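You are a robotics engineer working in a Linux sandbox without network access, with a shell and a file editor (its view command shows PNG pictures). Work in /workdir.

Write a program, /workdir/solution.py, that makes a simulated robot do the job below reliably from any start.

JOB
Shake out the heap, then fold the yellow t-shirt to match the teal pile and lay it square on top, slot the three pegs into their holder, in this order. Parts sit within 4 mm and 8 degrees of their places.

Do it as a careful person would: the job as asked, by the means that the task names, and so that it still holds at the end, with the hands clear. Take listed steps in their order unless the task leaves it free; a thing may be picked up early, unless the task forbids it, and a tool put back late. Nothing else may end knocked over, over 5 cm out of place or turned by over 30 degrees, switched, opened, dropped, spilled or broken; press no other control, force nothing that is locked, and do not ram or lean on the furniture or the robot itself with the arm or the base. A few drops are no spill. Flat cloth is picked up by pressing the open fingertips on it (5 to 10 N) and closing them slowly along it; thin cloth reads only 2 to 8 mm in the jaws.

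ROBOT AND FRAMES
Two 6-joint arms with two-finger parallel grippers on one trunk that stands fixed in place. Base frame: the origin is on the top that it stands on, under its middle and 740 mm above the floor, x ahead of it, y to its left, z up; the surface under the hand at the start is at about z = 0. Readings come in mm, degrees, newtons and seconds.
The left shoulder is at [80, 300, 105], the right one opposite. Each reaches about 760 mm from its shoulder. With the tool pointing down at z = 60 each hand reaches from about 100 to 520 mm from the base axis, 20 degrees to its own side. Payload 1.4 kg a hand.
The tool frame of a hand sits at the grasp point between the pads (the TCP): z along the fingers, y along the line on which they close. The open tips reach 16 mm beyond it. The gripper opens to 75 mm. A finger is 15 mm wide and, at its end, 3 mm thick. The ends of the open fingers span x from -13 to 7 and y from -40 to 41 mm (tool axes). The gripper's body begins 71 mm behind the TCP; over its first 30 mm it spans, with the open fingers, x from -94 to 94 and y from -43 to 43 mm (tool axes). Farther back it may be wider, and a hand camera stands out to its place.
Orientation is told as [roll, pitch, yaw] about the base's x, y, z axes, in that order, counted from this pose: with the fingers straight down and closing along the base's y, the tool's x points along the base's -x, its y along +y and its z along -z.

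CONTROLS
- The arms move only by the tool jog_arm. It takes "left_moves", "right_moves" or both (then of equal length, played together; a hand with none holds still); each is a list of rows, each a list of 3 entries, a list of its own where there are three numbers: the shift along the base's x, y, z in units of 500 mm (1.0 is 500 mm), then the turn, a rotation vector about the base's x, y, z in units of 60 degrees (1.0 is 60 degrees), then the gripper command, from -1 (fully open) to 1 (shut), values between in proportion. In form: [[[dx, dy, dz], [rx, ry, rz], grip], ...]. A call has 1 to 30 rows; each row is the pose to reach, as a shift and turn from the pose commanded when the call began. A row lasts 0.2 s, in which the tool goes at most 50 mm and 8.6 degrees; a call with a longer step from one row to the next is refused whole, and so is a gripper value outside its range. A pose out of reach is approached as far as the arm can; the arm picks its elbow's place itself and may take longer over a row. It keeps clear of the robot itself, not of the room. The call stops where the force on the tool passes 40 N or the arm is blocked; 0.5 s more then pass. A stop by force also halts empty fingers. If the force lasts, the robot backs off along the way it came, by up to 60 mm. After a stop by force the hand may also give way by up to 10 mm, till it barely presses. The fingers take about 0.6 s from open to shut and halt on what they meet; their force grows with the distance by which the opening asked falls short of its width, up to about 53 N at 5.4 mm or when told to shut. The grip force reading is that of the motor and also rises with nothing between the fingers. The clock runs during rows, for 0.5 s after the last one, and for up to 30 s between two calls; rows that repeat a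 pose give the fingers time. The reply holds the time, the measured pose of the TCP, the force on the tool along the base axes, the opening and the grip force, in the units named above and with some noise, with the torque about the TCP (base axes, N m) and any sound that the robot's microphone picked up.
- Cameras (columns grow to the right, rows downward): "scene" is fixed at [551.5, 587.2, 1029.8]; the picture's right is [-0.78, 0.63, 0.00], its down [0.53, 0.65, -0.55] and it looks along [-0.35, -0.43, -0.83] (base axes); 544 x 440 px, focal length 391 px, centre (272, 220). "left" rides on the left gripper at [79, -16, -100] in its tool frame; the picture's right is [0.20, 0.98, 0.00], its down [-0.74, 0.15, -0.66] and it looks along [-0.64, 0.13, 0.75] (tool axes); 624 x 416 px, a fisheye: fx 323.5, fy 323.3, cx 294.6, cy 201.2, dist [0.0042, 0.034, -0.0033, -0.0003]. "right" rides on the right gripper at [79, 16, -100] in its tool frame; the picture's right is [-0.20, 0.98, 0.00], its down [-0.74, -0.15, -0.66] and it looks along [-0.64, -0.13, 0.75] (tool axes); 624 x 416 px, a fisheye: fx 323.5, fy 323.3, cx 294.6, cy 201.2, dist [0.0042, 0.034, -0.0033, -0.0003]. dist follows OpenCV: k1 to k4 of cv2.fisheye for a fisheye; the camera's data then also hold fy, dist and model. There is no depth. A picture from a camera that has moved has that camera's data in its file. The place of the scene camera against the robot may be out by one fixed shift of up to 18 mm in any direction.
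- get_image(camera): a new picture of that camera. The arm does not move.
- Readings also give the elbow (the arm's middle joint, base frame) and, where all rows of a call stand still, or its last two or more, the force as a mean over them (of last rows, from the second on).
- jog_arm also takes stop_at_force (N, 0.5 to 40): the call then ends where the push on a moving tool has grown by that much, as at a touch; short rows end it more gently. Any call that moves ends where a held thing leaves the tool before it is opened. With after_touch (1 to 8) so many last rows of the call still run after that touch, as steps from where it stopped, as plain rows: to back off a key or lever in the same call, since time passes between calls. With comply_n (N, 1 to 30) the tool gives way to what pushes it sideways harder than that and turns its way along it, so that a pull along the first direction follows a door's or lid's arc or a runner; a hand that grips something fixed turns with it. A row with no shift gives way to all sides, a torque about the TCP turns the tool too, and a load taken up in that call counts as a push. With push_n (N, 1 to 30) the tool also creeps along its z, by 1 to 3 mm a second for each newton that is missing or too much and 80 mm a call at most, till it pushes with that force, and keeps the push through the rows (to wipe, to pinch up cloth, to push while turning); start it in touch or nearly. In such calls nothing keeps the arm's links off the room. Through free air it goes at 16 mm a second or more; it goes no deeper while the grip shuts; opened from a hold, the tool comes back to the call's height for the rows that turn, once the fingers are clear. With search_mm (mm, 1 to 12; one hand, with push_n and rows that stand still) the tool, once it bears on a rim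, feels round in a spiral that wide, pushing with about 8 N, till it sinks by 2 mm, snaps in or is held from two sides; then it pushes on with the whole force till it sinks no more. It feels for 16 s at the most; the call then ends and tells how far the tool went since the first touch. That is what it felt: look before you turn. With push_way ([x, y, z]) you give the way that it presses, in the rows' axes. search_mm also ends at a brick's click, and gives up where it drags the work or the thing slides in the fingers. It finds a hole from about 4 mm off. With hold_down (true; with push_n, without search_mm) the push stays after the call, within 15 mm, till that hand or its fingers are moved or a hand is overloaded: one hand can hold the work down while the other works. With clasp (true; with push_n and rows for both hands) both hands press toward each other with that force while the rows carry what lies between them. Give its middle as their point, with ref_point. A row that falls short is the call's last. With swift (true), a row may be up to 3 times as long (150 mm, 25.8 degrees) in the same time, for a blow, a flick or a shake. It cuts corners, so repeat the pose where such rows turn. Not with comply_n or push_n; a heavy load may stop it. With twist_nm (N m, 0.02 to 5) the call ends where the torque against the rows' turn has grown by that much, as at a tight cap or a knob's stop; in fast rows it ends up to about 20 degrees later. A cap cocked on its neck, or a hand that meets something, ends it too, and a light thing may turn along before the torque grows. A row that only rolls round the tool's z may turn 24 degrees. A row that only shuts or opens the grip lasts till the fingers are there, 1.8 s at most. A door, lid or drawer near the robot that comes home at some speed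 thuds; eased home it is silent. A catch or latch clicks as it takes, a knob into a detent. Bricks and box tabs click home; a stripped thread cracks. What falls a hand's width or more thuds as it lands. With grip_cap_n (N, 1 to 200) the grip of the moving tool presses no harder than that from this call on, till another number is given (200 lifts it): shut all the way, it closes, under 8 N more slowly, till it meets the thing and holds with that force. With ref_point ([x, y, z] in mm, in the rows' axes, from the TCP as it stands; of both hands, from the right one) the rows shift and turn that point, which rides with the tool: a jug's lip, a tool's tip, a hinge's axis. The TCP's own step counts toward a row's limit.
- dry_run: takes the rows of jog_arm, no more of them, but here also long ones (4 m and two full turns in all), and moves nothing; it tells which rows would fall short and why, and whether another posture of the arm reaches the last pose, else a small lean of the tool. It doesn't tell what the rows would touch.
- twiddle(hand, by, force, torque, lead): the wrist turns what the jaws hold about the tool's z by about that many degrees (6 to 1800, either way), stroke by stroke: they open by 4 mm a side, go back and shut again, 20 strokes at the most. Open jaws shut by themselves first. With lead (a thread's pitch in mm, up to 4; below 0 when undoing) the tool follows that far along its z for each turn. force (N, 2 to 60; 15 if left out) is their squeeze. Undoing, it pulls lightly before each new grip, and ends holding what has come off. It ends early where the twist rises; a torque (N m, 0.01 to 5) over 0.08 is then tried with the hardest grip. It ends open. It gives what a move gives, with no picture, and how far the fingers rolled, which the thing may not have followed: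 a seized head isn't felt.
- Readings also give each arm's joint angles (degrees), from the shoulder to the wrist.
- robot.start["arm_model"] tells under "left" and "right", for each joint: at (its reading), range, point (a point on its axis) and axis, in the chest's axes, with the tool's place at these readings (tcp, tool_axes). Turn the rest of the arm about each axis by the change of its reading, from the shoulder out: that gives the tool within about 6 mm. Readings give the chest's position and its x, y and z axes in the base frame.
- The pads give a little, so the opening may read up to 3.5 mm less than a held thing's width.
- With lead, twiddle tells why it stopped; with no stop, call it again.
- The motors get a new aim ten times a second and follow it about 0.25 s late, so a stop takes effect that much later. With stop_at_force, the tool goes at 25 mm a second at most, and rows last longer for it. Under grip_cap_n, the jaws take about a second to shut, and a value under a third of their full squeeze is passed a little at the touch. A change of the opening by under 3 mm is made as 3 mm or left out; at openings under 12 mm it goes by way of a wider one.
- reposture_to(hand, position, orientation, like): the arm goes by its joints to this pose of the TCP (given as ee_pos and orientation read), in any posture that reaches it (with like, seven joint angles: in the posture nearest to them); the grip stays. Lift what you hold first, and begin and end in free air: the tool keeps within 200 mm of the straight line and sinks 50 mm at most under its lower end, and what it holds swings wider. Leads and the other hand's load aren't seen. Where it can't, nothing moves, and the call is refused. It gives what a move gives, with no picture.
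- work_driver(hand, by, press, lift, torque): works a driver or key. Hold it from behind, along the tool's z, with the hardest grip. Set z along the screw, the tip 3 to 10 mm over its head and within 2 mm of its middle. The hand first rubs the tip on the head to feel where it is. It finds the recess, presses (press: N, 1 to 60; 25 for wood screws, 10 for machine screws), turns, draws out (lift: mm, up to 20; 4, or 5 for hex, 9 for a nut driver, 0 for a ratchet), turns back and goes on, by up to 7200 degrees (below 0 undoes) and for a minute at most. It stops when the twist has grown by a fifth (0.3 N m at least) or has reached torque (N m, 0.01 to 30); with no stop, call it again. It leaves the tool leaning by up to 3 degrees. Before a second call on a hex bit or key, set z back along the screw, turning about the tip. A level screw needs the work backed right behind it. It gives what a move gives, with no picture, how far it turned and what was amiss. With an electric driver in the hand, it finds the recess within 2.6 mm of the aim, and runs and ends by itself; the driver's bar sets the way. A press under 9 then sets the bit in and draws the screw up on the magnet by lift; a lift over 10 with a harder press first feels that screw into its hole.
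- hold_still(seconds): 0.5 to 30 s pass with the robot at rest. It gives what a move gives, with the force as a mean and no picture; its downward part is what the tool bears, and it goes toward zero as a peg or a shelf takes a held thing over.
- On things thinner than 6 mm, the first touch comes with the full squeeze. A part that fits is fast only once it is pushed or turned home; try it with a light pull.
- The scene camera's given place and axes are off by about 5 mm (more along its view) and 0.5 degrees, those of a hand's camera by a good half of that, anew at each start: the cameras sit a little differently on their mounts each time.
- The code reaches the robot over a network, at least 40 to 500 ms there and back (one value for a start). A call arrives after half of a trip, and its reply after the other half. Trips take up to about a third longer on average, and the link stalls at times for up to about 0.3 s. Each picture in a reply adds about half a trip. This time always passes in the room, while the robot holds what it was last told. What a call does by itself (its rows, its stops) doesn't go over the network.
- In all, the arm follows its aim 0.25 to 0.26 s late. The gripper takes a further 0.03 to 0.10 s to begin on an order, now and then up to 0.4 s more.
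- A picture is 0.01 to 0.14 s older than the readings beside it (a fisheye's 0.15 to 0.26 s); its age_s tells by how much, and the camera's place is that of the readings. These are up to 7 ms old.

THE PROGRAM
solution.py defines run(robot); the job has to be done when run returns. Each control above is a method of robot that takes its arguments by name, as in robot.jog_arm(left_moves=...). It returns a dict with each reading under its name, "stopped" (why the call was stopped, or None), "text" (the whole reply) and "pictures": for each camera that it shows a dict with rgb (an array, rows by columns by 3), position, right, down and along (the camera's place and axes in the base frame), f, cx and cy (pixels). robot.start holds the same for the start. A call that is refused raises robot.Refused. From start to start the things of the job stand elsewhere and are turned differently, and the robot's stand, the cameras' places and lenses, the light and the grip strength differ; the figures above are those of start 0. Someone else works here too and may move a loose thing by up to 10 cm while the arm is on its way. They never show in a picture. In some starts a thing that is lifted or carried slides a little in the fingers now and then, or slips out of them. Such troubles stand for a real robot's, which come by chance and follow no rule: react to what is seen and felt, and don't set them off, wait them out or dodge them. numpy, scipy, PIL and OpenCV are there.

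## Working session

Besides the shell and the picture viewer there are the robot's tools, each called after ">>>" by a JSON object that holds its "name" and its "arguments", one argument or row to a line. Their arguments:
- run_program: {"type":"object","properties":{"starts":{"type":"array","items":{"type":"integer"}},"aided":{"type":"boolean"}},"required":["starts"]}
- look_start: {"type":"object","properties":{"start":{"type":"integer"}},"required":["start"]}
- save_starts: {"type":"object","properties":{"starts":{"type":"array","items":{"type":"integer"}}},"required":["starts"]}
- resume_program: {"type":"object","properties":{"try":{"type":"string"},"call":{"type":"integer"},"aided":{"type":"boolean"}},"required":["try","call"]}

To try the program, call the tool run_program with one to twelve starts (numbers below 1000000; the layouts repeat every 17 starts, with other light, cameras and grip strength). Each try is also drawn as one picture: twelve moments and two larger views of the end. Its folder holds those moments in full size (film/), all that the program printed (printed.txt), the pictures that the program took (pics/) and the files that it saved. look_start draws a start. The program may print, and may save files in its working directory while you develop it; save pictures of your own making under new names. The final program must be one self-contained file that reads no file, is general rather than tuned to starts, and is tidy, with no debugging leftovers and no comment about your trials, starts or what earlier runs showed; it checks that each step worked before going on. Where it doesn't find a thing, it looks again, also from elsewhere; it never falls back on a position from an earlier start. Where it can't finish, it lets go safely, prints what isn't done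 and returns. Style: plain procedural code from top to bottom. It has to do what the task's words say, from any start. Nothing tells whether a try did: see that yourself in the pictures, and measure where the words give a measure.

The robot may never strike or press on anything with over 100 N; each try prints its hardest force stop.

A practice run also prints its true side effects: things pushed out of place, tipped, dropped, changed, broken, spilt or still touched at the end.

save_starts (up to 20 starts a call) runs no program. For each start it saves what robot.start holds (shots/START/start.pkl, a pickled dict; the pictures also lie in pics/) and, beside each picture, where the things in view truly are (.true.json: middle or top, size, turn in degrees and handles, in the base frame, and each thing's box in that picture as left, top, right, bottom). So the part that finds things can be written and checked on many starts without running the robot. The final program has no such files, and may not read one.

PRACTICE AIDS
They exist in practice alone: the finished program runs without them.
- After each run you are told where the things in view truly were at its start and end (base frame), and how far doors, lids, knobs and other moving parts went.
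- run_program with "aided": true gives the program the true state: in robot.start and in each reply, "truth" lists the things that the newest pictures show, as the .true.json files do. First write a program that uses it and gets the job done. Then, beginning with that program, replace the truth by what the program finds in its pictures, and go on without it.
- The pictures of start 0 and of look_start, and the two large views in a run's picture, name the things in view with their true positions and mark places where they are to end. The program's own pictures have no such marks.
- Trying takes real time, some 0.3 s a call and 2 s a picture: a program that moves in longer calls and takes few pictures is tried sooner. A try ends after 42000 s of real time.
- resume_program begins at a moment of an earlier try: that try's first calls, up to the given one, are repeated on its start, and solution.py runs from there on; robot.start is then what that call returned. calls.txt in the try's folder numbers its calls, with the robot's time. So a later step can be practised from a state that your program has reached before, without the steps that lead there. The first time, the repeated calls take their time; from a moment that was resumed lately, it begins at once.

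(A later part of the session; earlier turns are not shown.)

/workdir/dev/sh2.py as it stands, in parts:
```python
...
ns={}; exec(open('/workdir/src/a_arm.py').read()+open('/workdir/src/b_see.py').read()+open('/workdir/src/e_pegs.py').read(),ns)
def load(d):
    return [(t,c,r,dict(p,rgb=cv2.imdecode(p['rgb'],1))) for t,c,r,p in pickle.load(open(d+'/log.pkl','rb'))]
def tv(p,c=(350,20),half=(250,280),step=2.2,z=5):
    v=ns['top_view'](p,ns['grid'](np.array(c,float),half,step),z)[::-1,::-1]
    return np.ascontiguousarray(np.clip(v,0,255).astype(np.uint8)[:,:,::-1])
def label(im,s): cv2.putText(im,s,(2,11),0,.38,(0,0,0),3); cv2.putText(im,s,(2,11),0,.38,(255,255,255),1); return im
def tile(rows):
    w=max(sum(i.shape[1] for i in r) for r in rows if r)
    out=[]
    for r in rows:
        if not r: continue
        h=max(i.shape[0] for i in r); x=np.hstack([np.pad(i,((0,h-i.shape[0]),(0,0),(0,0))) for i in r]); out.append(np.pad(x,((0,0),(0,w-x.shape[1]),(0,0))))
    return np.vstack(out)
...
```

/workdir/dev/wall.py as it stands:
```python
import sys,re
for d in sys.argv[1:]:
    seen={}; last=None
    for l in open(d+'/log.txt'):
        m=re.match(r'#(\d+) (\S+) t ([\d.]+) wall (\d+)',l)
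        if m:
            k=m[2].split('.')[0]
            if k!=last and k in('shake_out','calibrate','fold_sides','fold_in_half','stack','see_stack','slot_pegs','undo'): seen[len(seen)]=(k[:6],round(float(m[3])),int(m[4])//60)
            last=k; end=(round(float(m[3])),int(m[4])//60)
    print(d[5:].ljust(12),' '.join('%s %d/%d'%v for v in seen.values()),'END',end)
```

>>> {"name": "run_program", "arguments": {
  "starts": [0,2,3,5,6,9,11,14,12,1,4,13],
  "aided": true
}}

```text
start 0: the program ran to its end; ended at 406 s after 274 calls; force stops 0; side effects: none; picture: runs/032_start0/film.png
truly, at the start (base frame, mm): yellow t-shirt middle [357.0, 336.0, 33.0], its own corners (two of the hem, then the upper outer ends) [[292.0, 333.0, 2.0], [347.0, 331.0, 1.0], [385.0, 238.0, 1.0], [300.0, 414.0, 6.0]], the middle of its top edge [439.0, 330.0, 2.0], 20% lying open; peg holder middle [497.0, -245.0, 8.0], turned 90.0 degrees; red peg middle [495.0, -444.0, 17.0], turned 80.0 degrees; red peg middle [503.0, -398.0, 17.0], turned 80.0 degrees; red peg middle [511.0, -351.0, 17.0], turned 80.0 degrees; folded teal t-shirt middle [282.0, -361.0, 39.0], turned 92.0 degrees; folded teal t-shirt middle [283.0, -365.0, 18.0], turned 90.0 degrees; laundry board middle [285.0, -364.0, 4.0], turned 91.0 degrees; clothes peg board middle [503.0, -398.0, 4.0], turned 80.0 degrees; checked napkin middle [223.0, -572.0, 25.0], its own corners [[254.0, -575.0, 1.0], [195.0, -499.0, 5.0], [148.0, -575.0, 39.0], [313.0, -604.0, 2.0]], 20% lying open
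truly, at the end (base frame, mm): yellow t-shirt middle [287.0, -361.0, 66.0], its own corners (two of the hem, then the upper outer ends) [[195.0, -362.0, 72.0], [209.0, -319.0, 60.0], [250.0, -377.0, 70.0], [218.0, -412.0, 69.0]], the middle of its top edge [182.0, -366.0, 67.0], 26% lying open; peg holder middle [497.0, -249.0, 8.0], turned 89.0 degrees; red peg middle [497.0, -280.0, 17.0], turned 90.0 degrees; red peg middle [498.0, -219.0, 17.0], turned 89.0 degrees; red peg middle [497.0, -249.0, 17.0], turned 89.0 degrees; checked napkin middle [223.0, -572.0, 25.0], its own corners [[254.0, -575.0, 1.0], [195.0, -499.0, 5.0], [148.0, -575.0, 39.0], [313.0, -604.0, 2.0]], 20% lying open; folded teal t-shirt middle [282.0, -361.0, 39.0], turned 92.0 degrees; folded teal t-shirt middle [283.0, -365.0, 18.0], turned 90.0 degrees; laundry board middle [285.0, -364.0, 4.0], turned 91.0 degrees; clothes peg board middle [503.0, -398.0, 4.0], turned 80.0 degrees

start 2: the program ran to its end; ended at 486 s after 284 calls; force stops 0; side effects: none; picture: runs/032_start2/film.png
truly, at the start (base frame, mm): yellow t-shirt middle [357.0, 186.0, 33.0], its own corners (two of the hem, then the upper outer ends) [[292.0, 183.0, 2.0], [347.0, 181.0, 1.0], [385.0, 88.0, 1.0], [300.0, 264.0, 6.0]], the middle of its top edge [439.0, 180.0, 2.0], 20% lying open; peg holder middle [494.0, -391.0, 8.0], turned 91.0 degrees; red peg middle [490.0, -585.0, 17.0], turned 87.0 degrees; red peg middle [493.0, -538.0, 17.0], turned 87.0 degrees; red peg middle [495.0, -491.0, 17.0], turned 87.0 degrees; folded teal t-shirt middle [284.0, -519.0, 39.0], turned 90.0 degrees; folded teal t-shirt middle [285.0, -522.0, 18.0], turned 88.0 degrees; laundry board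 middle [287.0, -522.0, 4.0], turned 89.0 degrees; checked napkin middle [223.0, -722.0, 25.0], its own corners [[254.0, -725.0, 1.0], [195.0, -649.0, 5.0], [148.0, -725.0, 39.0], [313.0, -754.0, 2.0]], 20% lying open; clothes peg board middle [493.0, -538.0, 4.0], turned 87.0 degrees
truly, at the end (base frame, mm): yellow t-shirt middle [311.0, -510.0, 65.0], its own corners (two of the hem, then the upper outer ends) [[208.0, -571.0, 53.0], [248.0, -460.0, 53.0], [242.0, -453.0, 70.0], [311.0, -476.0, 54.0]], the middle of its top edge [186.0, -524.0, 51.0], 28% lying open; peg holder middle [493.0, -390.0, 8.0], turned 95.0 degrees; red peg middle [495.0, -421.0, 17.0], turned 95.0 degrees; red peg middle [495.0, -391.0, 17.0], turned 95.0 degrees; red peg middle [492.0, -361.0, 17.0], turned 95.0 degrees; checked napkin middle [223.0, -722.0, 25.0], its own corners [[254.0, -725.0, 1.0], [195.0, -649.0, 5.0], [148.0, -725.0, 39.0], [313.0, -754.0, 2.0]], 20% lying open

start 3: the program ran to its end; ended at 489 s after 338 calls; force stops 0; side effects: none; picture: runs/032_start3/film.png
truly, at the start (base frame, mm): yellow t-shirt middle [357.0, 186.0, 33.0], its own corners (two of the hem, then the upper outer ends) [[292.0, 183.0, 2.0], [347.0, 181.0, 1.0], [385.0, 88.0, 1.0], [300.0, 264.0, 6.0]], the middle of its top edge [439.0, 180.0, 2.0], 20% lying open; peg holder middle [493.0, -392.0, 8.0], turned 84.0 degrees; red peg middle [497.0, -587.0, 17.0], turned 90.0 degrees; red peg middle [497.0, -540.0, 17.0], turned 90.0 degrees; red peg middle [497.0, -493.0, 17.0], turned 90.0 degrees; folded teal t-shirt middle [282.0, -498.0, 39.0], turned 91.0 degrees; folded teal t-shirt middle [284.0, -501.0, 18.0], turned 89.0 degrees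; laundry board middle [285.0, -501.0, 4.0], turned 90.0 degrees; checked napkin middle [223.0, -722.0, 25.0], its own corners [[254.0, -725.0, 1.0], [195.0, -649.0, 5.0], [148.0, -725.0, 39.0], [313.0, -754.0, 2.0]], 20% lying open; clothes peg board middle [497.0, -540.0, 4.0], turned 90.0 degrees; goods board middle [282.0, 325.0, -236.0], turned 90.0 degrees; seeder beak board middle [257.0, -625.0, -232.0], turned 90.0 degrees; cup board middle [337.0, 130.0, -225.0], turned 90.0 degrees; seeder cover board middle [257.0, -365.0, -230.0], turned 90.0 degrees
truly, at the end (base frame, mm): yellow t-shirt middle [295.0, -504.0, 64.0], its own corners (two of the hem, then the upper outer ends) [[193.0, -548.0, 51.0], [214.0, -475.0, 64.0], [238.0, -539.0, 71.0], [288.0, -486.0, 56.0]], the middle of its top edge [182.0, -517.0, 51.0], 26% lying open; peg holder middle [494.0, -402.0, 8.0], turned 83.0 degrees; red peg middle [496.0, -401.0, 17.0], turned 83.0 degrees; red peg middle [492.0, -431.0, 17.0], turned 83.0 degrees; red peg middle [499.0, -372.0, 17.0], turned 84.0 degrees; folded teal t-shirt middle [282.0, -498.0, 39.0], turned 91.0 degrees; folded teal t-shirt middle [284.0, -501.0, 18.0], turned 89.0 degrees; laundry board middle [285.0, -501.0, 4.0], turned 90.0 degrees; checked napkin middle [223.0, -722.0, 25.0], its own corners [[254.0, -725.0, 1.0], [195.0, -649.0, 5.0], [148.0, -725.0, 39.0], [313.0, -754.0, 2.0]], 20% lying open; clothes peg board middle [497.0, -540.0, 4.0], turned 90.0 degrees; seeder beak board middle [257.0, -625.0, -232.0], turned 90.0 degrees; seeder cover board middle [257.0, -365.0, -230.0], turned 90.0 degrees
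Trying again, as the peg does not go into its slot

start 5: the program ran to its end; ended at 423 s after 275 calls; force stops 0; side effects: none; picture: runs/032_start5/film.png
truly, at the start (base frame, mm): yellow t-shirt middle [357.0, 186.0, 33.0], its own corners (two of the hem, then the upper outer ends) [[292.0, 183.0, 2.0], [347.0, 181.0, 1.0], [385.0, 88.0, 1.0], [300.0, 264.0, 6.0]], the middle of its top edge [439.0, 180.0, 2.0], 20% lying open; peg holder middle [497.0, -395.0, 8.0], turned 90.0 degrees; red peg middle [505.0, -593.0, 17.0], turned 95.0 degrees; red peg middle [500.0, -546.0, 17.0], turned 95.0 degrees; red peg middle [496.0, -500.0, 17.0], turned 95.0 degrees; folded teal t-shirt middle [282.0, -486.0, 39.0], turned 89.0 degrees; folded teal t-shirt middle [284.0, -488.0, 18.0], turned 87.0 degrees; laundry board middle [285.0, -489.0, 4.0], turned 88.0 degrees; checked napkin middle [223.0, -722.0, 25.0], its own corners [[254.0, -725.0, 1.0], [195.0, -649.0, 5.0], [148.0, -725.0, 39.0], [313.0, -754.0, 2.0]], 20% lying open; clothes peg board middle [500.0, -546.0, 4.0], turned 95.0 degrees
truly, at the end (base frame, mm): yellow t-shirt middle [294.0, -479.0, 65.0], its own corners (two of the hem, then the upper outer ends) [[212.0, -509.0, 54.0], [214.0, -454.0, 63.0], [245.0, -481.0, 76.0], [267.0, -458.0, 61.0]], the middle of its top edge [181.0, -458.0, 51.0], 26% lying open; peg holder middle [500.0, -392.0, 8.0], turned 90.0 degrees; red peg middle [501.0, -421.0, 17.0], turned 90.0 degrees; red peg middle [501.0, -392.0, 17.0], turned 89.0 degrees; red peg middle [500.0, -362.0, 17.0], turned 90.0 degrees; folded teal t-shirt middle [282.0, -486.0, 39.0], turned 89.0 degrees; folded teal t-shirt middle [284.0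, -488.0, 18.0], turned 87.0 degrees; laundry board middle [285.0, -489.0, 4.0], turned 88.0 degrees; checked napkin middle [223.0, -722.0, 25.0], its own corners [[254.0, -725.0, 1.0], [195.0, -649.0, 5.0], [148.0, -725.0, 39.0], [313.0, -754.0, 2.0]], 20% lying open; clothes peg board middle [500.0, -546.0, 4.0], turned 96.0 degrees

start 6: the simulator could not run this start; take another

start 9: the program ran to its end; ended at 393 s after 269 calls; force stops 0; side effects: none; picture: runs/032_start9/film.png
truly, at the start (base frame, mm): yellow t-shirt middle [357.0, 186.0, 33.0], its own corners (two of the hem, then the upper outer ends) [[292.0, 183.0, 2.0], [347.0, 181.0, 1.0], [385.0, 88.0, 1.0], [300.0, 264.0, 6.0]], the middle of its top edge [439.0, 180.0, 2.0], 20% lying open; peg holder middle [497.0, -395.0, 8.0], turned 90.0 degrees; red peg middle [497.0, -587.0, 17.0], turned 90.0 degrees; red peg middle [497.0, -540.0, 17.0], turned 90.0 degrees; red peg middle [497.0, -493.0, 17.0], turned 90.0 degrees; folded teal t-shirt middle [278.0, -443.0, 39.0], turned 88.0 degrees; folded teal t-shirt middle [279.0, -444.0, 18.0], turned 86.0 degrees; laundry board middle [280.0, -446.0, 4.0], turned 87.0 degrees; checked napkin middle [223.0, -722.0, 25.0], its own corners [[254.0, -725.0, 1.0], [195.0, -649.0, 5.0], [148.0, -725.0, 39.0], [313.0, -754.0, 2.0]], 20% lying open; clothes peg board middle [497.0, -540.0, 4.0], turned 90.0 degrees
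truly, at the end (base frame, mm): yellow t-shirt middle [304.0, -451.0, 66.0], its own corners (two of the hem, then the upper outer ends) [[226.0, -484.0, 61.0], [243.0, -421.0, 59.0], [301.0, -424.0, 62.0], [264.0, -474.0, 55.0]], the middle of its top edge [168.0, -434.0, 54.0], 31% lying open; peg holder middle [499.0, -408.0, 8.0], turned 89.0 degrees; red peg middle [500.0, -437.0, 17.0], turned 89.0 degrees; red peg middle [500.0, -408.0, 17.0], turned 89.0 degrees; red peg middle [501.0, -377.0, 17.0], turned 89.0 degrees; folded teal t-shirt middle [278.0, -443.0, 39.0], turned 88.0 degrees; folded teal t-shirt middle [279.0, -444.0, 18.0], turned 86.0 degrees; laundry board middle [280.0, -446.0, 4.0], turned 87.0 degrees; checked napkin middle [223.0, -722.0, 25.0], its own corners [[254.0, -725.0, 1.0], [195.0, -649.0, 5.0], [148.0, -725.0, 39.0], [313.0, -754.0, 2.0]], 20% lying open; clothes peg board middle [497.0, -540.0, 4.0], turned 90.0 degrees

start 11: the program ran to its end; ended at 378 s after 268 calls; force stops 0; side effects: none; picture: runs/032_start11/film.png
truly, at the start (base frame, mm): yellow t-shirt middle [357.0, 186.0, 33.0], its own corners (two of the hem, then the upper outer ends) [[292.0, 183.0, 2.0], [347.0, 181.0, 1.0], [385.0, 88.0, 1.0], [300.0, 264.0, 6.0]], the middle of its top edge [439.0, 180.0, 2.0], 20% lying open; peg holder middle [497.0, -395.0, 8.0], turned 90.0 degrees; red peg middle [497.0, -587.0, 17.0], turned 90.0 degrees; red peg middle [497.0, -540.0, 17.0], turned 90.0 degrees; red peg middle [497.0, -493.0, 17.0], turned 90.0 degrees; folded teal t-shirt middle [274.0, -459.0, 39.0], turned 100.0 degrees; folded teal t-shirt middle [275.0, -469.0, 18.0], turned 97.0 degrees; laundry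 board middle [278.0, -462.0, 4.0], turned 98.0 degrees; checked napkin middle [223.0, -722.0, 25.0], its own corners [[254.0, -725.0, 1.0], [195.0, -649.0, 5.0], [148.0, -725.0, 39.0], [313.0, -754.0, 2.0]], 20% lying open; clothes peg board middle [497.0, -540.0, 4.0], turned 90.0 degrees
truly, at the end (base frame, mm): yellow t-shirt middle [267.0, -458.0, 62.0], its own corners (two of the hem, then the upper outer ends) [[185.0, -433.0, 54.0], [192.0, -403.0, 66.0], [192.0, -461.0, 67.0], [254.0, -558.0, 43.0]], the middle of its top edge [163.0, -486.0, 50.0], 30% lying open; peg holder middle [498.0, -403.0, 8.0], turned 89.0 degrees; red peg middle [498.0, -434.0, 17.0], turned 89.0 degrees; red peg middle [499.0, -403.0, 17.0], turned 89.0 degrees; red peg middle [499.0, -372.0, 17.0], turned 89.0 degrees; folded teal t-shirt middle [274.0, -459.0, 39.0], turned 100.0 degrees; folded teal t-shirt middle [275.0, -469.0, 18.0], turned 97.0 degrees; laundry board middle [278.0, -462.0, 4.0], turned 98.0 degrees; checked napkin middle [223.0, -722.0, 25.0], its own corners [[254.0, -725.0, 1.0], [195.0, -649.0, 5.0], [148.0, -725.0, 39.0], [313.0, -754.0, 2.0]], 20% lying open; clothes peg board middle [497.0, -540.0, 4.0], turned 90.0 degrees

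start 14: the program ran to its end; ended at 437 s after 270 calls; force stops 0; side effects: none; picture: runs/032_start14/film.png
truly, at the start (base frame, mm): yellow t-shirt middle [358.0, 336.0, 32.0], its own corners (two of the hem, then the upper outer ends) [[292.0, 333.0, 2.0], [347.0, 331.0, 1.0], [385.0, 238.0, 1.0], [300.0, 414.0, 6.0]], the middle of its top edge [439.0, 330.0, 2.0], 20% lying open; peg holder middle [512.0, -244.0, 8.0], turned 87.0 degrees; red peg middle [497.0, -437.0, 17.0], turned 90.0 degrees; red peg middle [497.0, -390.0, 17.0], turned 90.0 degrees; red peg middle [497.0, -343.0, 17.0], turned 90.0 degrees; folded teal t-shirt middle [279.0, -366.0, 39.0], turned 93.0 degrees; folded teal t-shirt middle [280.0, -371.0, 18.0], turned 90.0 degrees; clothes peg board middle [497.0, -390.0, 4.0], turned 90.0 degrees; laundry board middle [282.0, -369.0, 4.0], turned 92.0 degrees; checked napkin middle [223.0, -572.0, 25.0], its own corners [[254.0, -575.0, 1.0], [195.0, -499.0, 5.0], [148.0, -575.0, 39.0], [313.0, -604.0, 2.0]], 20% lying open
truly, at the end (base frame, mm): yellow t-shirt middle [286.0, -362.0, 63.0], its own corners (two of the hem, then the upper outer ends) [[216.0, -399.0, 63.0], [193.0, -328.0, 58.0], [239.0, -375.0, 64.0], [275.0, -373.0, 54.0]], the middle of its top edge [173.0, -368.0, 51.0], 28% lying open; peg holder middle [513.0, -249.0, 8.0], turned 86.0 degrees; red peg middle [511.0, -279.0, 17.0], turned 86.0 degrees; red peg middle [514.0, -249.0, 17.0], turned 85.0 degrees; red peg middle [516.0, -219.0, 17.0], turned 86.0 degrees; checked napkin middle [223.0, -572.0, 25.0], its own corners [[254.0, -575.0, 1.0], [195.0, -499.0, 5.0], [148.0, -575.0, 39.0], [313.0, -604.0, 2.0]],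 20% lying open; folded teal t-shirt middle [279.0, -366.0, 39.0], turned 93.0 degrees; folded teal t-shirt middle [280.0, -371.0, 18.0], turned 90.0 degrees; laundry board middle [282.0, -369.0, 4.0], turned 92.0 degrees; clothes peg board middle [497.0, -390.0, 4.0], turned 90.0 degrees

start 12: the program ran to its end; ended at 399 s after 259 calls; force stops 0; side effects: none; picture: runs/032_start12/film.png
truly, at the start (base frame, mm): yellow t-shirt middle [347.0, 324.0, 33.0], its own corners (two of the hem, then the upper outer ends) [[412.0, 327.0, 2.0], [357.0, 329.0, 1.0], [319.0, 422.0, 1.0], [404.0, 246.0, 6.0]], the middle of its top edge [265.0, 330.0, 2.0], 20% lying open; peg holder middle [513.0, -240.0, 8.0], turned 84.0 degrees; red peg middle [509.0, -446.0, 17.0], turned 88.0 degrees; red peg middle [511.0, -399.0, 17.0], turned 88.0 degrees; red peg middle [512.0, -352.0, 17.0], turned 88.0 degrees; folded teal t-shirt middle [280.0, -321.0, 39.0], turned 92.0 degrees; folded teal t-shirt middle [282.0, -325.0, 18.0], turned 89.0 degrees; laundry board middle [283.0, -324.0, 4.0], turned 91.0 degrees; clothes peg board middle [511.0, -399.0, 4.0], turned 88.0 degrees; checked napkin middle [223.0, -572.0, 25.0], its own corners [[254.0, -575.0, 1.0], [195.0, -499.0, 5.0], [148.0, -575.0, 39.0], [313.0, -604.0, 2.0]], 20% lying open
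truly, at the end (base frame, mm): yellow t-shirt middle [297.0, -316.0, 64.0], its own corners (two of the hem, then the upper outer ends) [[215.0, -347.0, 60.0], [210.0, -283.0, 63.0], [313.0, -294.0, 54.0], [321.0, -371.0, 58.0]], the middle of its top edge [179.0, -299.0, 51.0], 27% lying open; peg holder middle [513.0, -244.0, 8.0], turned 83.0 degrees; red peg middle [510.0, -274.0, 17.0], turned 83.0 degrees; red peg middle [513.0, -244.0, 17.0], turned 83.0 degrees; red peg middle [519.0, -215.0, 17.0], turned 83.0 degrees; checked napkin middle [223.0, -572.0, 25.0], its own corners [[254.0, -575.0, 1.0], [195.0, -499.0, 5.0], [148.0, -575.0, 39.0], [313.0, -604.0, 2.0]], 20% lying open; folded teal t-shirt middle [280.0, -321.0, 39.0], turned 92.0 degrees; folded teal t-shirt middle [282.0, -325.0, 18.0], turned 89.0 degrees; laundry board middle [283.0, -324.0, 4.0], turned 91.0 degrees; clothes peg board middle [511.0, -399.0, 4.0], turned 88.0 degrees

start 1: the program ran to its end; ended at 485 s after 278 calls; force stops 0; side effects: none; picture: runs/032_start1/film.png
truly, at the start (base frame, mm): yellow t-shirt middle [347.0, 174.0, 33.0], its own corners (two of the hem, then the upper outer ends) [[412.0, 177.0, 2.0], [357.0, 179.0, 1.0], [319.0, 272.0, 1.0], [404.0, 96.0, 6.0]], the middle of its top edge [265.0, 180.0, 2.0], 20% lying open; peg holder middle [500.0, -392.0, 8.0], turned 86.0 degrees; red peg middle [501.0, -587.0, 17.0], turned 93.0 degrees; red peg middle [498.0, -540.0, 17.0], turned 93.0 degrees; red peg middle [496.0, -493.0, 17.0], turned 93.0 degrees; folded teal t-shirt middle [275.0, -494.0, 39.0], turned 96.0 degrees; folded teal t-shirt middle [274.0, -501.0, 18.0], turned 93.0 degrees; laundry board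 middle [278.0, -497.0, 4.0], turned 95.0 degrees; checked napkin middle [223.0, -722.0, 25.0], its own corners [[254.0, -725.0, 1.0], [195.0, -649.0, 5.0], [148.0, -725.0, 39.0], [313.0, -754.0, 2.0]], 20% lying open; clothes peg board middle [498.0, -540.0, 4.0], turned 93.0 degrees
truly, at the end (base frame, mm): yellow t-shirt middle [314.0, -48.0, 21.0], its own corners (two of the hem, then the upper outer ends) [[266.0, -50.0, 1.0], [381.0, 74.0, 2.0], [239.0, 125.0, 1.0], [328.0, -29.0, 9.0]], the middle of its top edge [253.0, -31.0, 3.0], 27% lying open; peg holder middle [505.0, -391.0, 8.0], turned 83.0 degrees; red peg middle [504.0, -420.0, 17.0], turned 83.0 degrees; red peg middle [506.0, -392.0, 17.0], turned 83.0 degrees; red peg middle [510.0, -362.0, 17.0], turned 83.0 degrees; folded teal t-shirt middle [275.0, -494.0, 39.0], turned 96.0 degrees; folded teal t-shirt middle [274.0, -501.0, 18.0], turned 93.0 degrees; laundry board middle [278.0, -497.0, 4.0], turned 95.0 degrees; checked napkin middle [223.0, -722.0, 25.0], its own corners [[254.0, -725.0, 1.0], [195.0, -649.0, 5.0], [148.0, -725.0, 39.0], [313.0, -754.0, 2.0]], 20% lying open; clothes peg board middle [499.0, -540.0, 4.0], turned 93.0 degrees
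STOPPED the arm was stopped: stopped in row 1 (left hand): the arm was blocked (hand on the other arm); the commanded pose is now the measured one

start 4: the program ran to its end; ended at 472 s after 345 calls; force stops 0; side effects: none; picture: runs/032_start4/film.png
truly, at the start (base frame, mm): yellow t-shirt middle [347.0, 174.0, 33.0], its own corners (two of the hem, then the upper outer ends) [[412.0, 177.0, 2.0], [357.0, 179.0, 1.0], [319.0, 272.0, 1.0], [404.0, 96.0, 6.0]], the middle of its top edge [265.0, 180.0, 2.0], 20% lying open; peg holder middle [497.0, -395.0, 8.0], turned 90.0 degrees; red peg middle [499.0, -588.0, 17.0], turned 90.0 degrees; red peg middle [499.0, -541.0, 17.0], turned 90.0 degrees; red peg middle [499.0, -494.0, 17.0], turned 90.0 degrees; folded teal t-shirt middle [277.0, -469.0, 39.0], turned 95.0 degrees; folded teal t-shirt middle [276.0, -475.0, 18.0], turned 93.0 degrees; laundry board middle [280.0, -471.0, 4.0], turned 94.0 degrees; checked napkin middle [223.0, -722.0, 25.0], its own corners [[254.0, -725.0, 1.0], [195.0, -649.0, 5.0], [148.0, -725.0, 39.0], [313.0, -754.0, 2.0]], 20% lying open; clothes peg board middle [499.0, -541.0, 4.0], turned 90.0 degrees
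truly, at the end (base frame, mm): yellow t-shirt middle [265.0, -487.0, 63.0], its own corners (two of the hem, then the upper outer ends) [[197.0, -581.0, 52.0], [203.0, -385.0, 57.0], [200.0, -477.0, 72.0], [219.0, -488.0, 57.0]], the middle of its top edge [177.0, -507.0, 57.0], 26% lying open; peg holder middle [505.0, -408.0, 8.0], turned 87.0 degrees; red peg middle [507.0, -409.0, 17.0], turned 88.0 degrees; red peg middle [507.0, -377.0, 17.0], turned 87.0 degrees; red peg middle [502.0, -438.0, 17.0], turned 88.0 degrees; folded teal t-shirt middle [277.0, -469.0, 39.0], turned 95.0 degrees; folded teal t-shirt middle [276.0, -475.0, 18.0], turned 93.0 degrees; laundry board middle [280.0, -471.0, 4.0], turned 94.0 degrees; checked napkin middle [223.0, -722.0, 25.0], its own corners [[254.0, -725.0, 1.0], [195.0, -649.0, 5.0], [148.0, -725.0, 39.0], [313.0, -754.0, 2.0]], 20% lying open; clothes peg board middle [499.0, -541.0, 4.0], turned 90.0 degrees
Trying again, as the peg does not go into its slot

start 13: the program ran to its end; ended at 403 s after 247 calls; force stops 0; side effects: none; picture: runs/032_start13/film.png
truly, at the start (base frame, mm): yellow t-shirt middle [347.0, 174.0, 33.0], its own corners (two of the hem, then the upper outer ends) [[412.0, 177.0, 2.0], [357.0, 179.0, 1.0], [319.0, 272.0, 1.0], [404.0, 96.0, 6.0]], the middle of its top edge [265.0, 180.0, 2.0], 20% lying open; peg holder middle [505.0, -397.0, 8.0], turned 88.0 degrees; red peg middle [489.0, -597.0, 17.0], turned 89.0 degrees; red peg middle [489.0, -550.0, 17.0], turned 89.0 degrees; red peg middle [490.0, -503.0, 17.0], turned 89.0 degrees; folded teal t-shirt middle [279.0, -495.0, 39.0], turned 89.0 degrees; folded teal t-shirt middle [280.0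, -497.0, 18.0], turned 87.0 degrees; laundry board middle [281.0, -498.0, 4.0], turned 88.0 degrees; checked napkin middle [223.0, -722.0, 25.0], its own corners [[254.0, -725.0, 1.0], [195.0, -649.0, 5.0], [148.0, -725.0, 39.0], [313.0, -754.0, 2.0]], 20% lying open; clothes peg board middle [489.0, -550.0, 4.0], turned 89.0 degrees
truly, at the end (base frame, mm): yellow t-shirt middle [305.0, -491.0, 66.0], its own corners (two of the hem, then the upper outer ends) [[211.0, -518.0, 58.0], [221.0, -467.0, 65.0], [302.0, -506.0, 74.0], [315.0, -488.0, 59.0]], the middle of its top edge [201.0, -479.0, 57.0], 24% lying open; peg holder middle [507.0, -406.0, 8.0], turned 81.0 degrees; red peg middle [504.0, -437.0, 17.0], turned 82.0 degrees; red peg middle [509.0, -407.0, 17.0], turned 81.0 degrees; red peg middle [513.0, -378.0, 17.0], turned 81.0 degrees
```

```bash
cd /workdir; ls runs/032_start6 | head -5; python dev/wall.py $(ls -d runs/032_* | grep -v start6$); for s in 0 2 3 5 9 11 14 12 1 4 13; do echo == $s; grep -h "STACK\| packet\|stack {\|  half\|pile hand\|MISS\|REFUSED\|SETBACK" runs/032_start$s/log.txt | cut -c1-200 | sed 's/array//g; s/  */ /g'; done; cat > dev/stk.py <<'E'
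# stk.py out runs... : packet on table, after stacking with the pile outline as seen and the true one
import sys; sys.path.insert(0,'/workdir/dev')
from sh2 import *
rows=[]
for d in sys.argv[2:]:
    L=load(d); row=[]
    H=[e for e in L if re.search('fold_in_half.see_folded',e[0])]; S=[e for e in L if re.search('see_stack.see_folded',e[0])]; Pp=[e for e in L if re.search('see_pile.see_folded',e[0])]
    for E,z,col in ((H,14,0),(S,58,1)):
        if not E: row.append(np.zeros((300,300,3),np.uint8)); continue
        t,c,r,p=E[-1]; y=[k for k in r['truth'] if 'yellow' in k['name']][0]; st=1.0
        if col:
            pile=[k for e in L for k in (e[2].get('truth') or []) if 'teal' in k['name'] and k['centre'][2]>30][-1]
            b=ns['box_of'](ns['footprint'](Pp[-1][3],ns['teal'],np.array(pile['centre'][:2]),200,2,(38,))); ctr,u=b[:2]; v=ns['left_of'](u)
        else: ctr=np.array(y['centre'][:2],float)
        im=tv(p,ctr,(149.5,149.5),st,z)
        px=lambda P:np.int32(np.round((150-(np.array(P)[...,:2]-ctr))/st))[...,::-1].copy()
        if col: cv2.polylines(im,[px([ctr+u*a*114.5+v*b*94.5 for a,b in((1,1),(1,-1),(-1,-1),(-1,1))])],True,(255,0,0),1)
        row.append(label(im,'%s #%d top %s'%(d.split('start')[-1],r['n'],y['top_z'])))
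    rows.append(row)
rows=[sum(rows[i:i+3],[]) for i in range(0,len(rows),3)]
cv2.imwrite(sys.argv[1],tile(rows),[1,90])
E
python dev/stk.py /tmp/p.jpg runs/032_start{0,2,3,5,9,11,14,12,1,4,13}
```

```text
log.txt
pics
printed.txt
solution.py
v002_find_pile_scene.jpg
032_start0   shake_ 7/0 calibr 118/37 fold_s 165/40 fold_i 226/73 stack 250/80 see_st 287/95 slot_p 292/96 END (406, 102)
032_start1   shake_ 8/0 calibr 97/33 fold_s 156/36 fold_i 230/69 stack 257/77 slot_p 328/107 END (484, 116)
032_start11  shake_ 7/0 calibr 98/35 fold_s 142/38 fold_i 202/67 stack 225/74 see_st 266/93 slot_p 272/94 END (378, 101)
032_start12  shake_ 8/0 calibr 91/29 fold_s 141/32 fold_i 208/64 stack 232/72 see_st 269/89 slot_p 275/89 END (398, 98)
032_start13  shake_ 10/0 calibr 81/24 fold_s 135/28 fold_i 208/61 stack 234/69 see_st 277/90 slot_p 284/91 END (402, 99)
032_start14  shake_ 8/0 calibr 123/39 fold_s 176/44 fold_i 241/72 stack 267/78 see_st 306/95 slot_p 312/95 END (436, 103)
032_start2   shake_ 10/0 calibr 115/38 fold_s 171/41 fold_i 246/73 stack 274/81 see_st 317/99 slot_p 324/100 END (486, 109)
032_start3   shake_ 7/0 calibr 100/33 fold_s 150/36 fold_i 211/65 stack 235/73 see_st 273/90 slot_p 278/91 END (489, 105)
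032_start4   shake_ 7/0 calibr 82/27 fold_s 129/30 fold_i 190/61 stack 222/73 see_st 262/90 slot_p 267/90 END (472, 104)
032_start5   shake_ 7/0 calibr 103/36 fold_s 152/38 fold_i 218/71 stack 242/78 see_st 279/94 slot_p 285/95 END (423, 107)
032_start9   shake_ 7/0 calibr 101/35 fold_s 152/38 fold_i 214/70 stack 238/77 see_st 275/94 slot_p 281/95 END (393, 103)
== 0
 half aside -11.0 span 136.0 length 441.0 line 207.0
 packet [196. 22.] 9.5 227.0 198.0 fill 0.9
 pile hand [ 277. -358.] 2.4 218.0 179.0 [107. 88. 103. 88.] [2. 2. 6. 1.]
 stack {'left': (([236., 92.]), ([ 339., -294.]), 8.4), 'right': (([256., -28.]), ([ 333., -420.]), 3.5)} span 122.0 hang 164 aside -2.0
 STACK box [-4. -4.] turn -6.0 210.0 211.0 fill 0.86 edges [ 96. 97. 105. 103.] [13. 9. 6. 3.] own [6. 2. 5. 7.] teal [107. 18. 0. 84.]
== 2
 half aside -0.0 span 125.0 length 442.0 line 203.0
 packet [212. -9.] -0.0 230.0 198.0 fill 0.88
 pile hand [ 276. -519.] -0.0 218.0 180.0 [109. 88. 101. 88.] [0. 2. 8. 2.]
 stack {'left': (([260., 60.]), ([ 339., -445.]), 8.3), 'right': (([263., -73.]), ([ 328., -582.]), 6.3)} span 133.0 hang 164 aside 6.0
 STACK box [10. 9.] turn 3.0 230.0 205.0 fill 0.89 edges [121. 106. 99. 88.] [4. 2. 8. 8.] own [5. 7. 5. 4.] teal [0. 0. 0. 0.]
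== 3
 half aside -13.0 span 110.0 length 455.0 line 205.0
 packet [208. -11.] -4.8 210.0 188.0 fill 0.93
 pile hand [ 270. -504.] 1.2 217.0 177.0 [106. 87. 102. 87.] [2. 1. 7. 1.]
 stack {'left': (([266., 46.]), ([ 331., -440.]), 6.0), 'right': (([247., -73.]), ([ 322., -565.]), 8.0)} span 121.0 hang 153 aside 0.0
 STACK box [ 2. -11.] turn -1.0 232.0 206.0 fill 0.87 edges [117. 88. 105. 102.] [ 3. 5. 8. 11.] own [ 2. 3. 10. 13.] teal [0. 0. 0. 0.]
SETBACK the peg does not go into its slot
== 5
 half aside -1.0 span 117.0 length 445.0 line 211.0
 packet [216. -5.] -2.3 221.0 182.0 fill 0.91
 pile hand [ 279. -481.] 0.0 216.0 176.0 [108. 88. 100. 86.] [0. 0. 8. 2.]
 stack {'left': (([260., 61.]), ([ 331., -409.]), 5.8), 'right': (([249., -53.]), ([ 320., -528.]), 6.1)} span 115.0 hang 149 aside 13.0
 STACK box [5. 1.] turn -0.0 226.0 202.0 fill 0.85 edges [114. 98. 102. 86.] [ 4. 4. 6. 14.] own [ 4. 4. 6. 14.] teal [0. 0. 0. 0.]
== 9
 half aside -8.0 span 113.0 length 443.0 line 199.0
 packet [193. 1.] 2.3 240.0 221.0 fill 0.86
 pile hand [ 273. -447.] -2.7 217.0 177.0 [107. 87. 102. 88.] [2. 1. 7. 1.]
 stack {'left': (([241., 52.]), ([ 339., -391.]), 6.1), 'right': (([242., -72.]), ([ 322., -519.]), 8.6)} span 125.0 hang 169 aside -5.0
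 STACK box [ 2. -7.] turn 1.0 242.0 221.0 fill 0.85 edges [120. 94. 113. 112.] [3. 9. 5. 7.] own [1. 9. 7. 6.] teal [0. 0. 0. 0.]
== 11
 half aside 1.0 span 113.0 length 443.0 line 200.0
 packet [199. -20.] -0.0 222.0 200.0 fill 0.9
 pile hand [ 260. -460.] 10.3 219.0 180.0 [109. 88. 103. 89.] [1. 2. 7. 1.]
 stack {'left': (([243., 51.]), ([ 305., -382.]), 8.4), 'right': (([243., -83.]), ([ 319., -519.]), 7.2)} span 134.0 hang 155 aside 0.0
 STACK box [-22. -10.] turn -8.0 210.0 237.0 fill 0.84 edges [ 84. 105. 116. 117.] [13. 15. 5. 11.] own [ 2. 4. 13. 11.] teal [109. 75. 0. 90.]
== 14
 half aside -3.0 span 117.0 length 456.0 line 212.0
 packet [205. 13.] 5.4 226.0 202.0 fill 0.91
 pile hand [ 265. -364.] 3.6 215.0 177.0 [106. 87. 101. 87.] [2. 2. 6. 1.]
 stack {'left': (([243., 99.]), ([ 313., -280.]), 4.9), 'right': (([242., -34.]), ([ 311., -417.]), 8.6)} span 133.0 hang 152 aside 13.0
 STACK box [ 1. -1.] turn -0.0 238.0 214.0 fill 0.87 edges [116. 103. 108. 100.] [5. 3. 9. 8.] own [4. 2. 9. 8.] teal [0. 0. 0. 0.]
== 12
 half aside -9.0 span 121.0 length 443.0 line 204.0
 packet [207. 27.] 11.3 229.0 185.0 fill 0.91
 pile hand [ 279. -321.] 3.6 215.0 176.0 [106. 86. 101. 87.] [1. 2. 7. 1.]
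 stack {'left': (([248., 105.]), ([ 341., -245.]), 8.2), 'right': (([264., -11.]), ([ 337., -367.]), 6.2)} span 117.0 hang 167 aside 11.0
 STACK box [1. 0.] turn -2.0 229.0 194.0 fill 0.89 edges [115. 97. 103. 86.] [ 1. 3. 12. 8.] own [ 1. 1. 11. 9.] teal [0. 0. 0. 0.]
== 1
MISS ['right']
 half aside -2.0 span 118.0 length 436.0 line 207.0
 packet [227. -9.] -2.2 216.0 183.0 fill 0.9
 pile hand [ 276. -487.] 7.0 217.0 177.0 [107. 87. 101. 88.] [2. 2. 7. 1.]
 stack {'left': (([276., 45.]), ([ 327., -421.]), 8.7), 'right': (([268., -60.]), ([ 329., -532.]), 4.1)} span 106.0 hang 152 aside 4.0
== 4
MISS ['left']
MISS ['right']
 half aside -7.0 span 111.0 length 439.0 line 207.0
 packet [236. -22.] -0.8 219.0 188.0 fill 0.94
 pile hand [ 257. -481.] 3.4 220.0 180.0 [109. 88. 104. 89.] [1. 2. 6. 1.]
 stack {'left': (([282., 38.]), ([ 310., -415.]), 3.4), 'right': (([275., -90.]), ([ 307., -548.]), 8.3)} span 128.0 hang 152 aside -3.0
 STACK box [ -5. -10.] turn 1.0 221.0 216.0 fill 0.8 edges [ 88. 93. 109. 113.] [19. 3. 6. 7.] own [17. 4. 7. 5.] teal [110. 85. 0. 56.]
 half sunk 2.8 at [ 0.9 -6.9 5.2]
SETBACK the peg does not go into its slot
== 13
 half aside -0.0 span 106.0 length 450.0 line 209.0
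 packet [221. -6.] 3.5 218.0 172.0 fill 0.93
 pile hand [ 272. -498.] -0.0 218.0 178.0 [109. 89. 102. 89.] [0. 0. 7. 0.]
 stack {'left': (([264., 47.]), ([ 331., -445.]), 8.8), 'right': (([270., -65.]), ([ 320., -561.]), 5.4)} span 112.0 hang 155 aside -5.0
 STACK box [12. 6.] turn 2.0 221.0 190.0 fill 0.86 edges [121. 91. 85. 85.] [ 4. 8. 12. 6.] own [ 1. 13. 11. 3.] teal [96. 0. 0. 88.]
```

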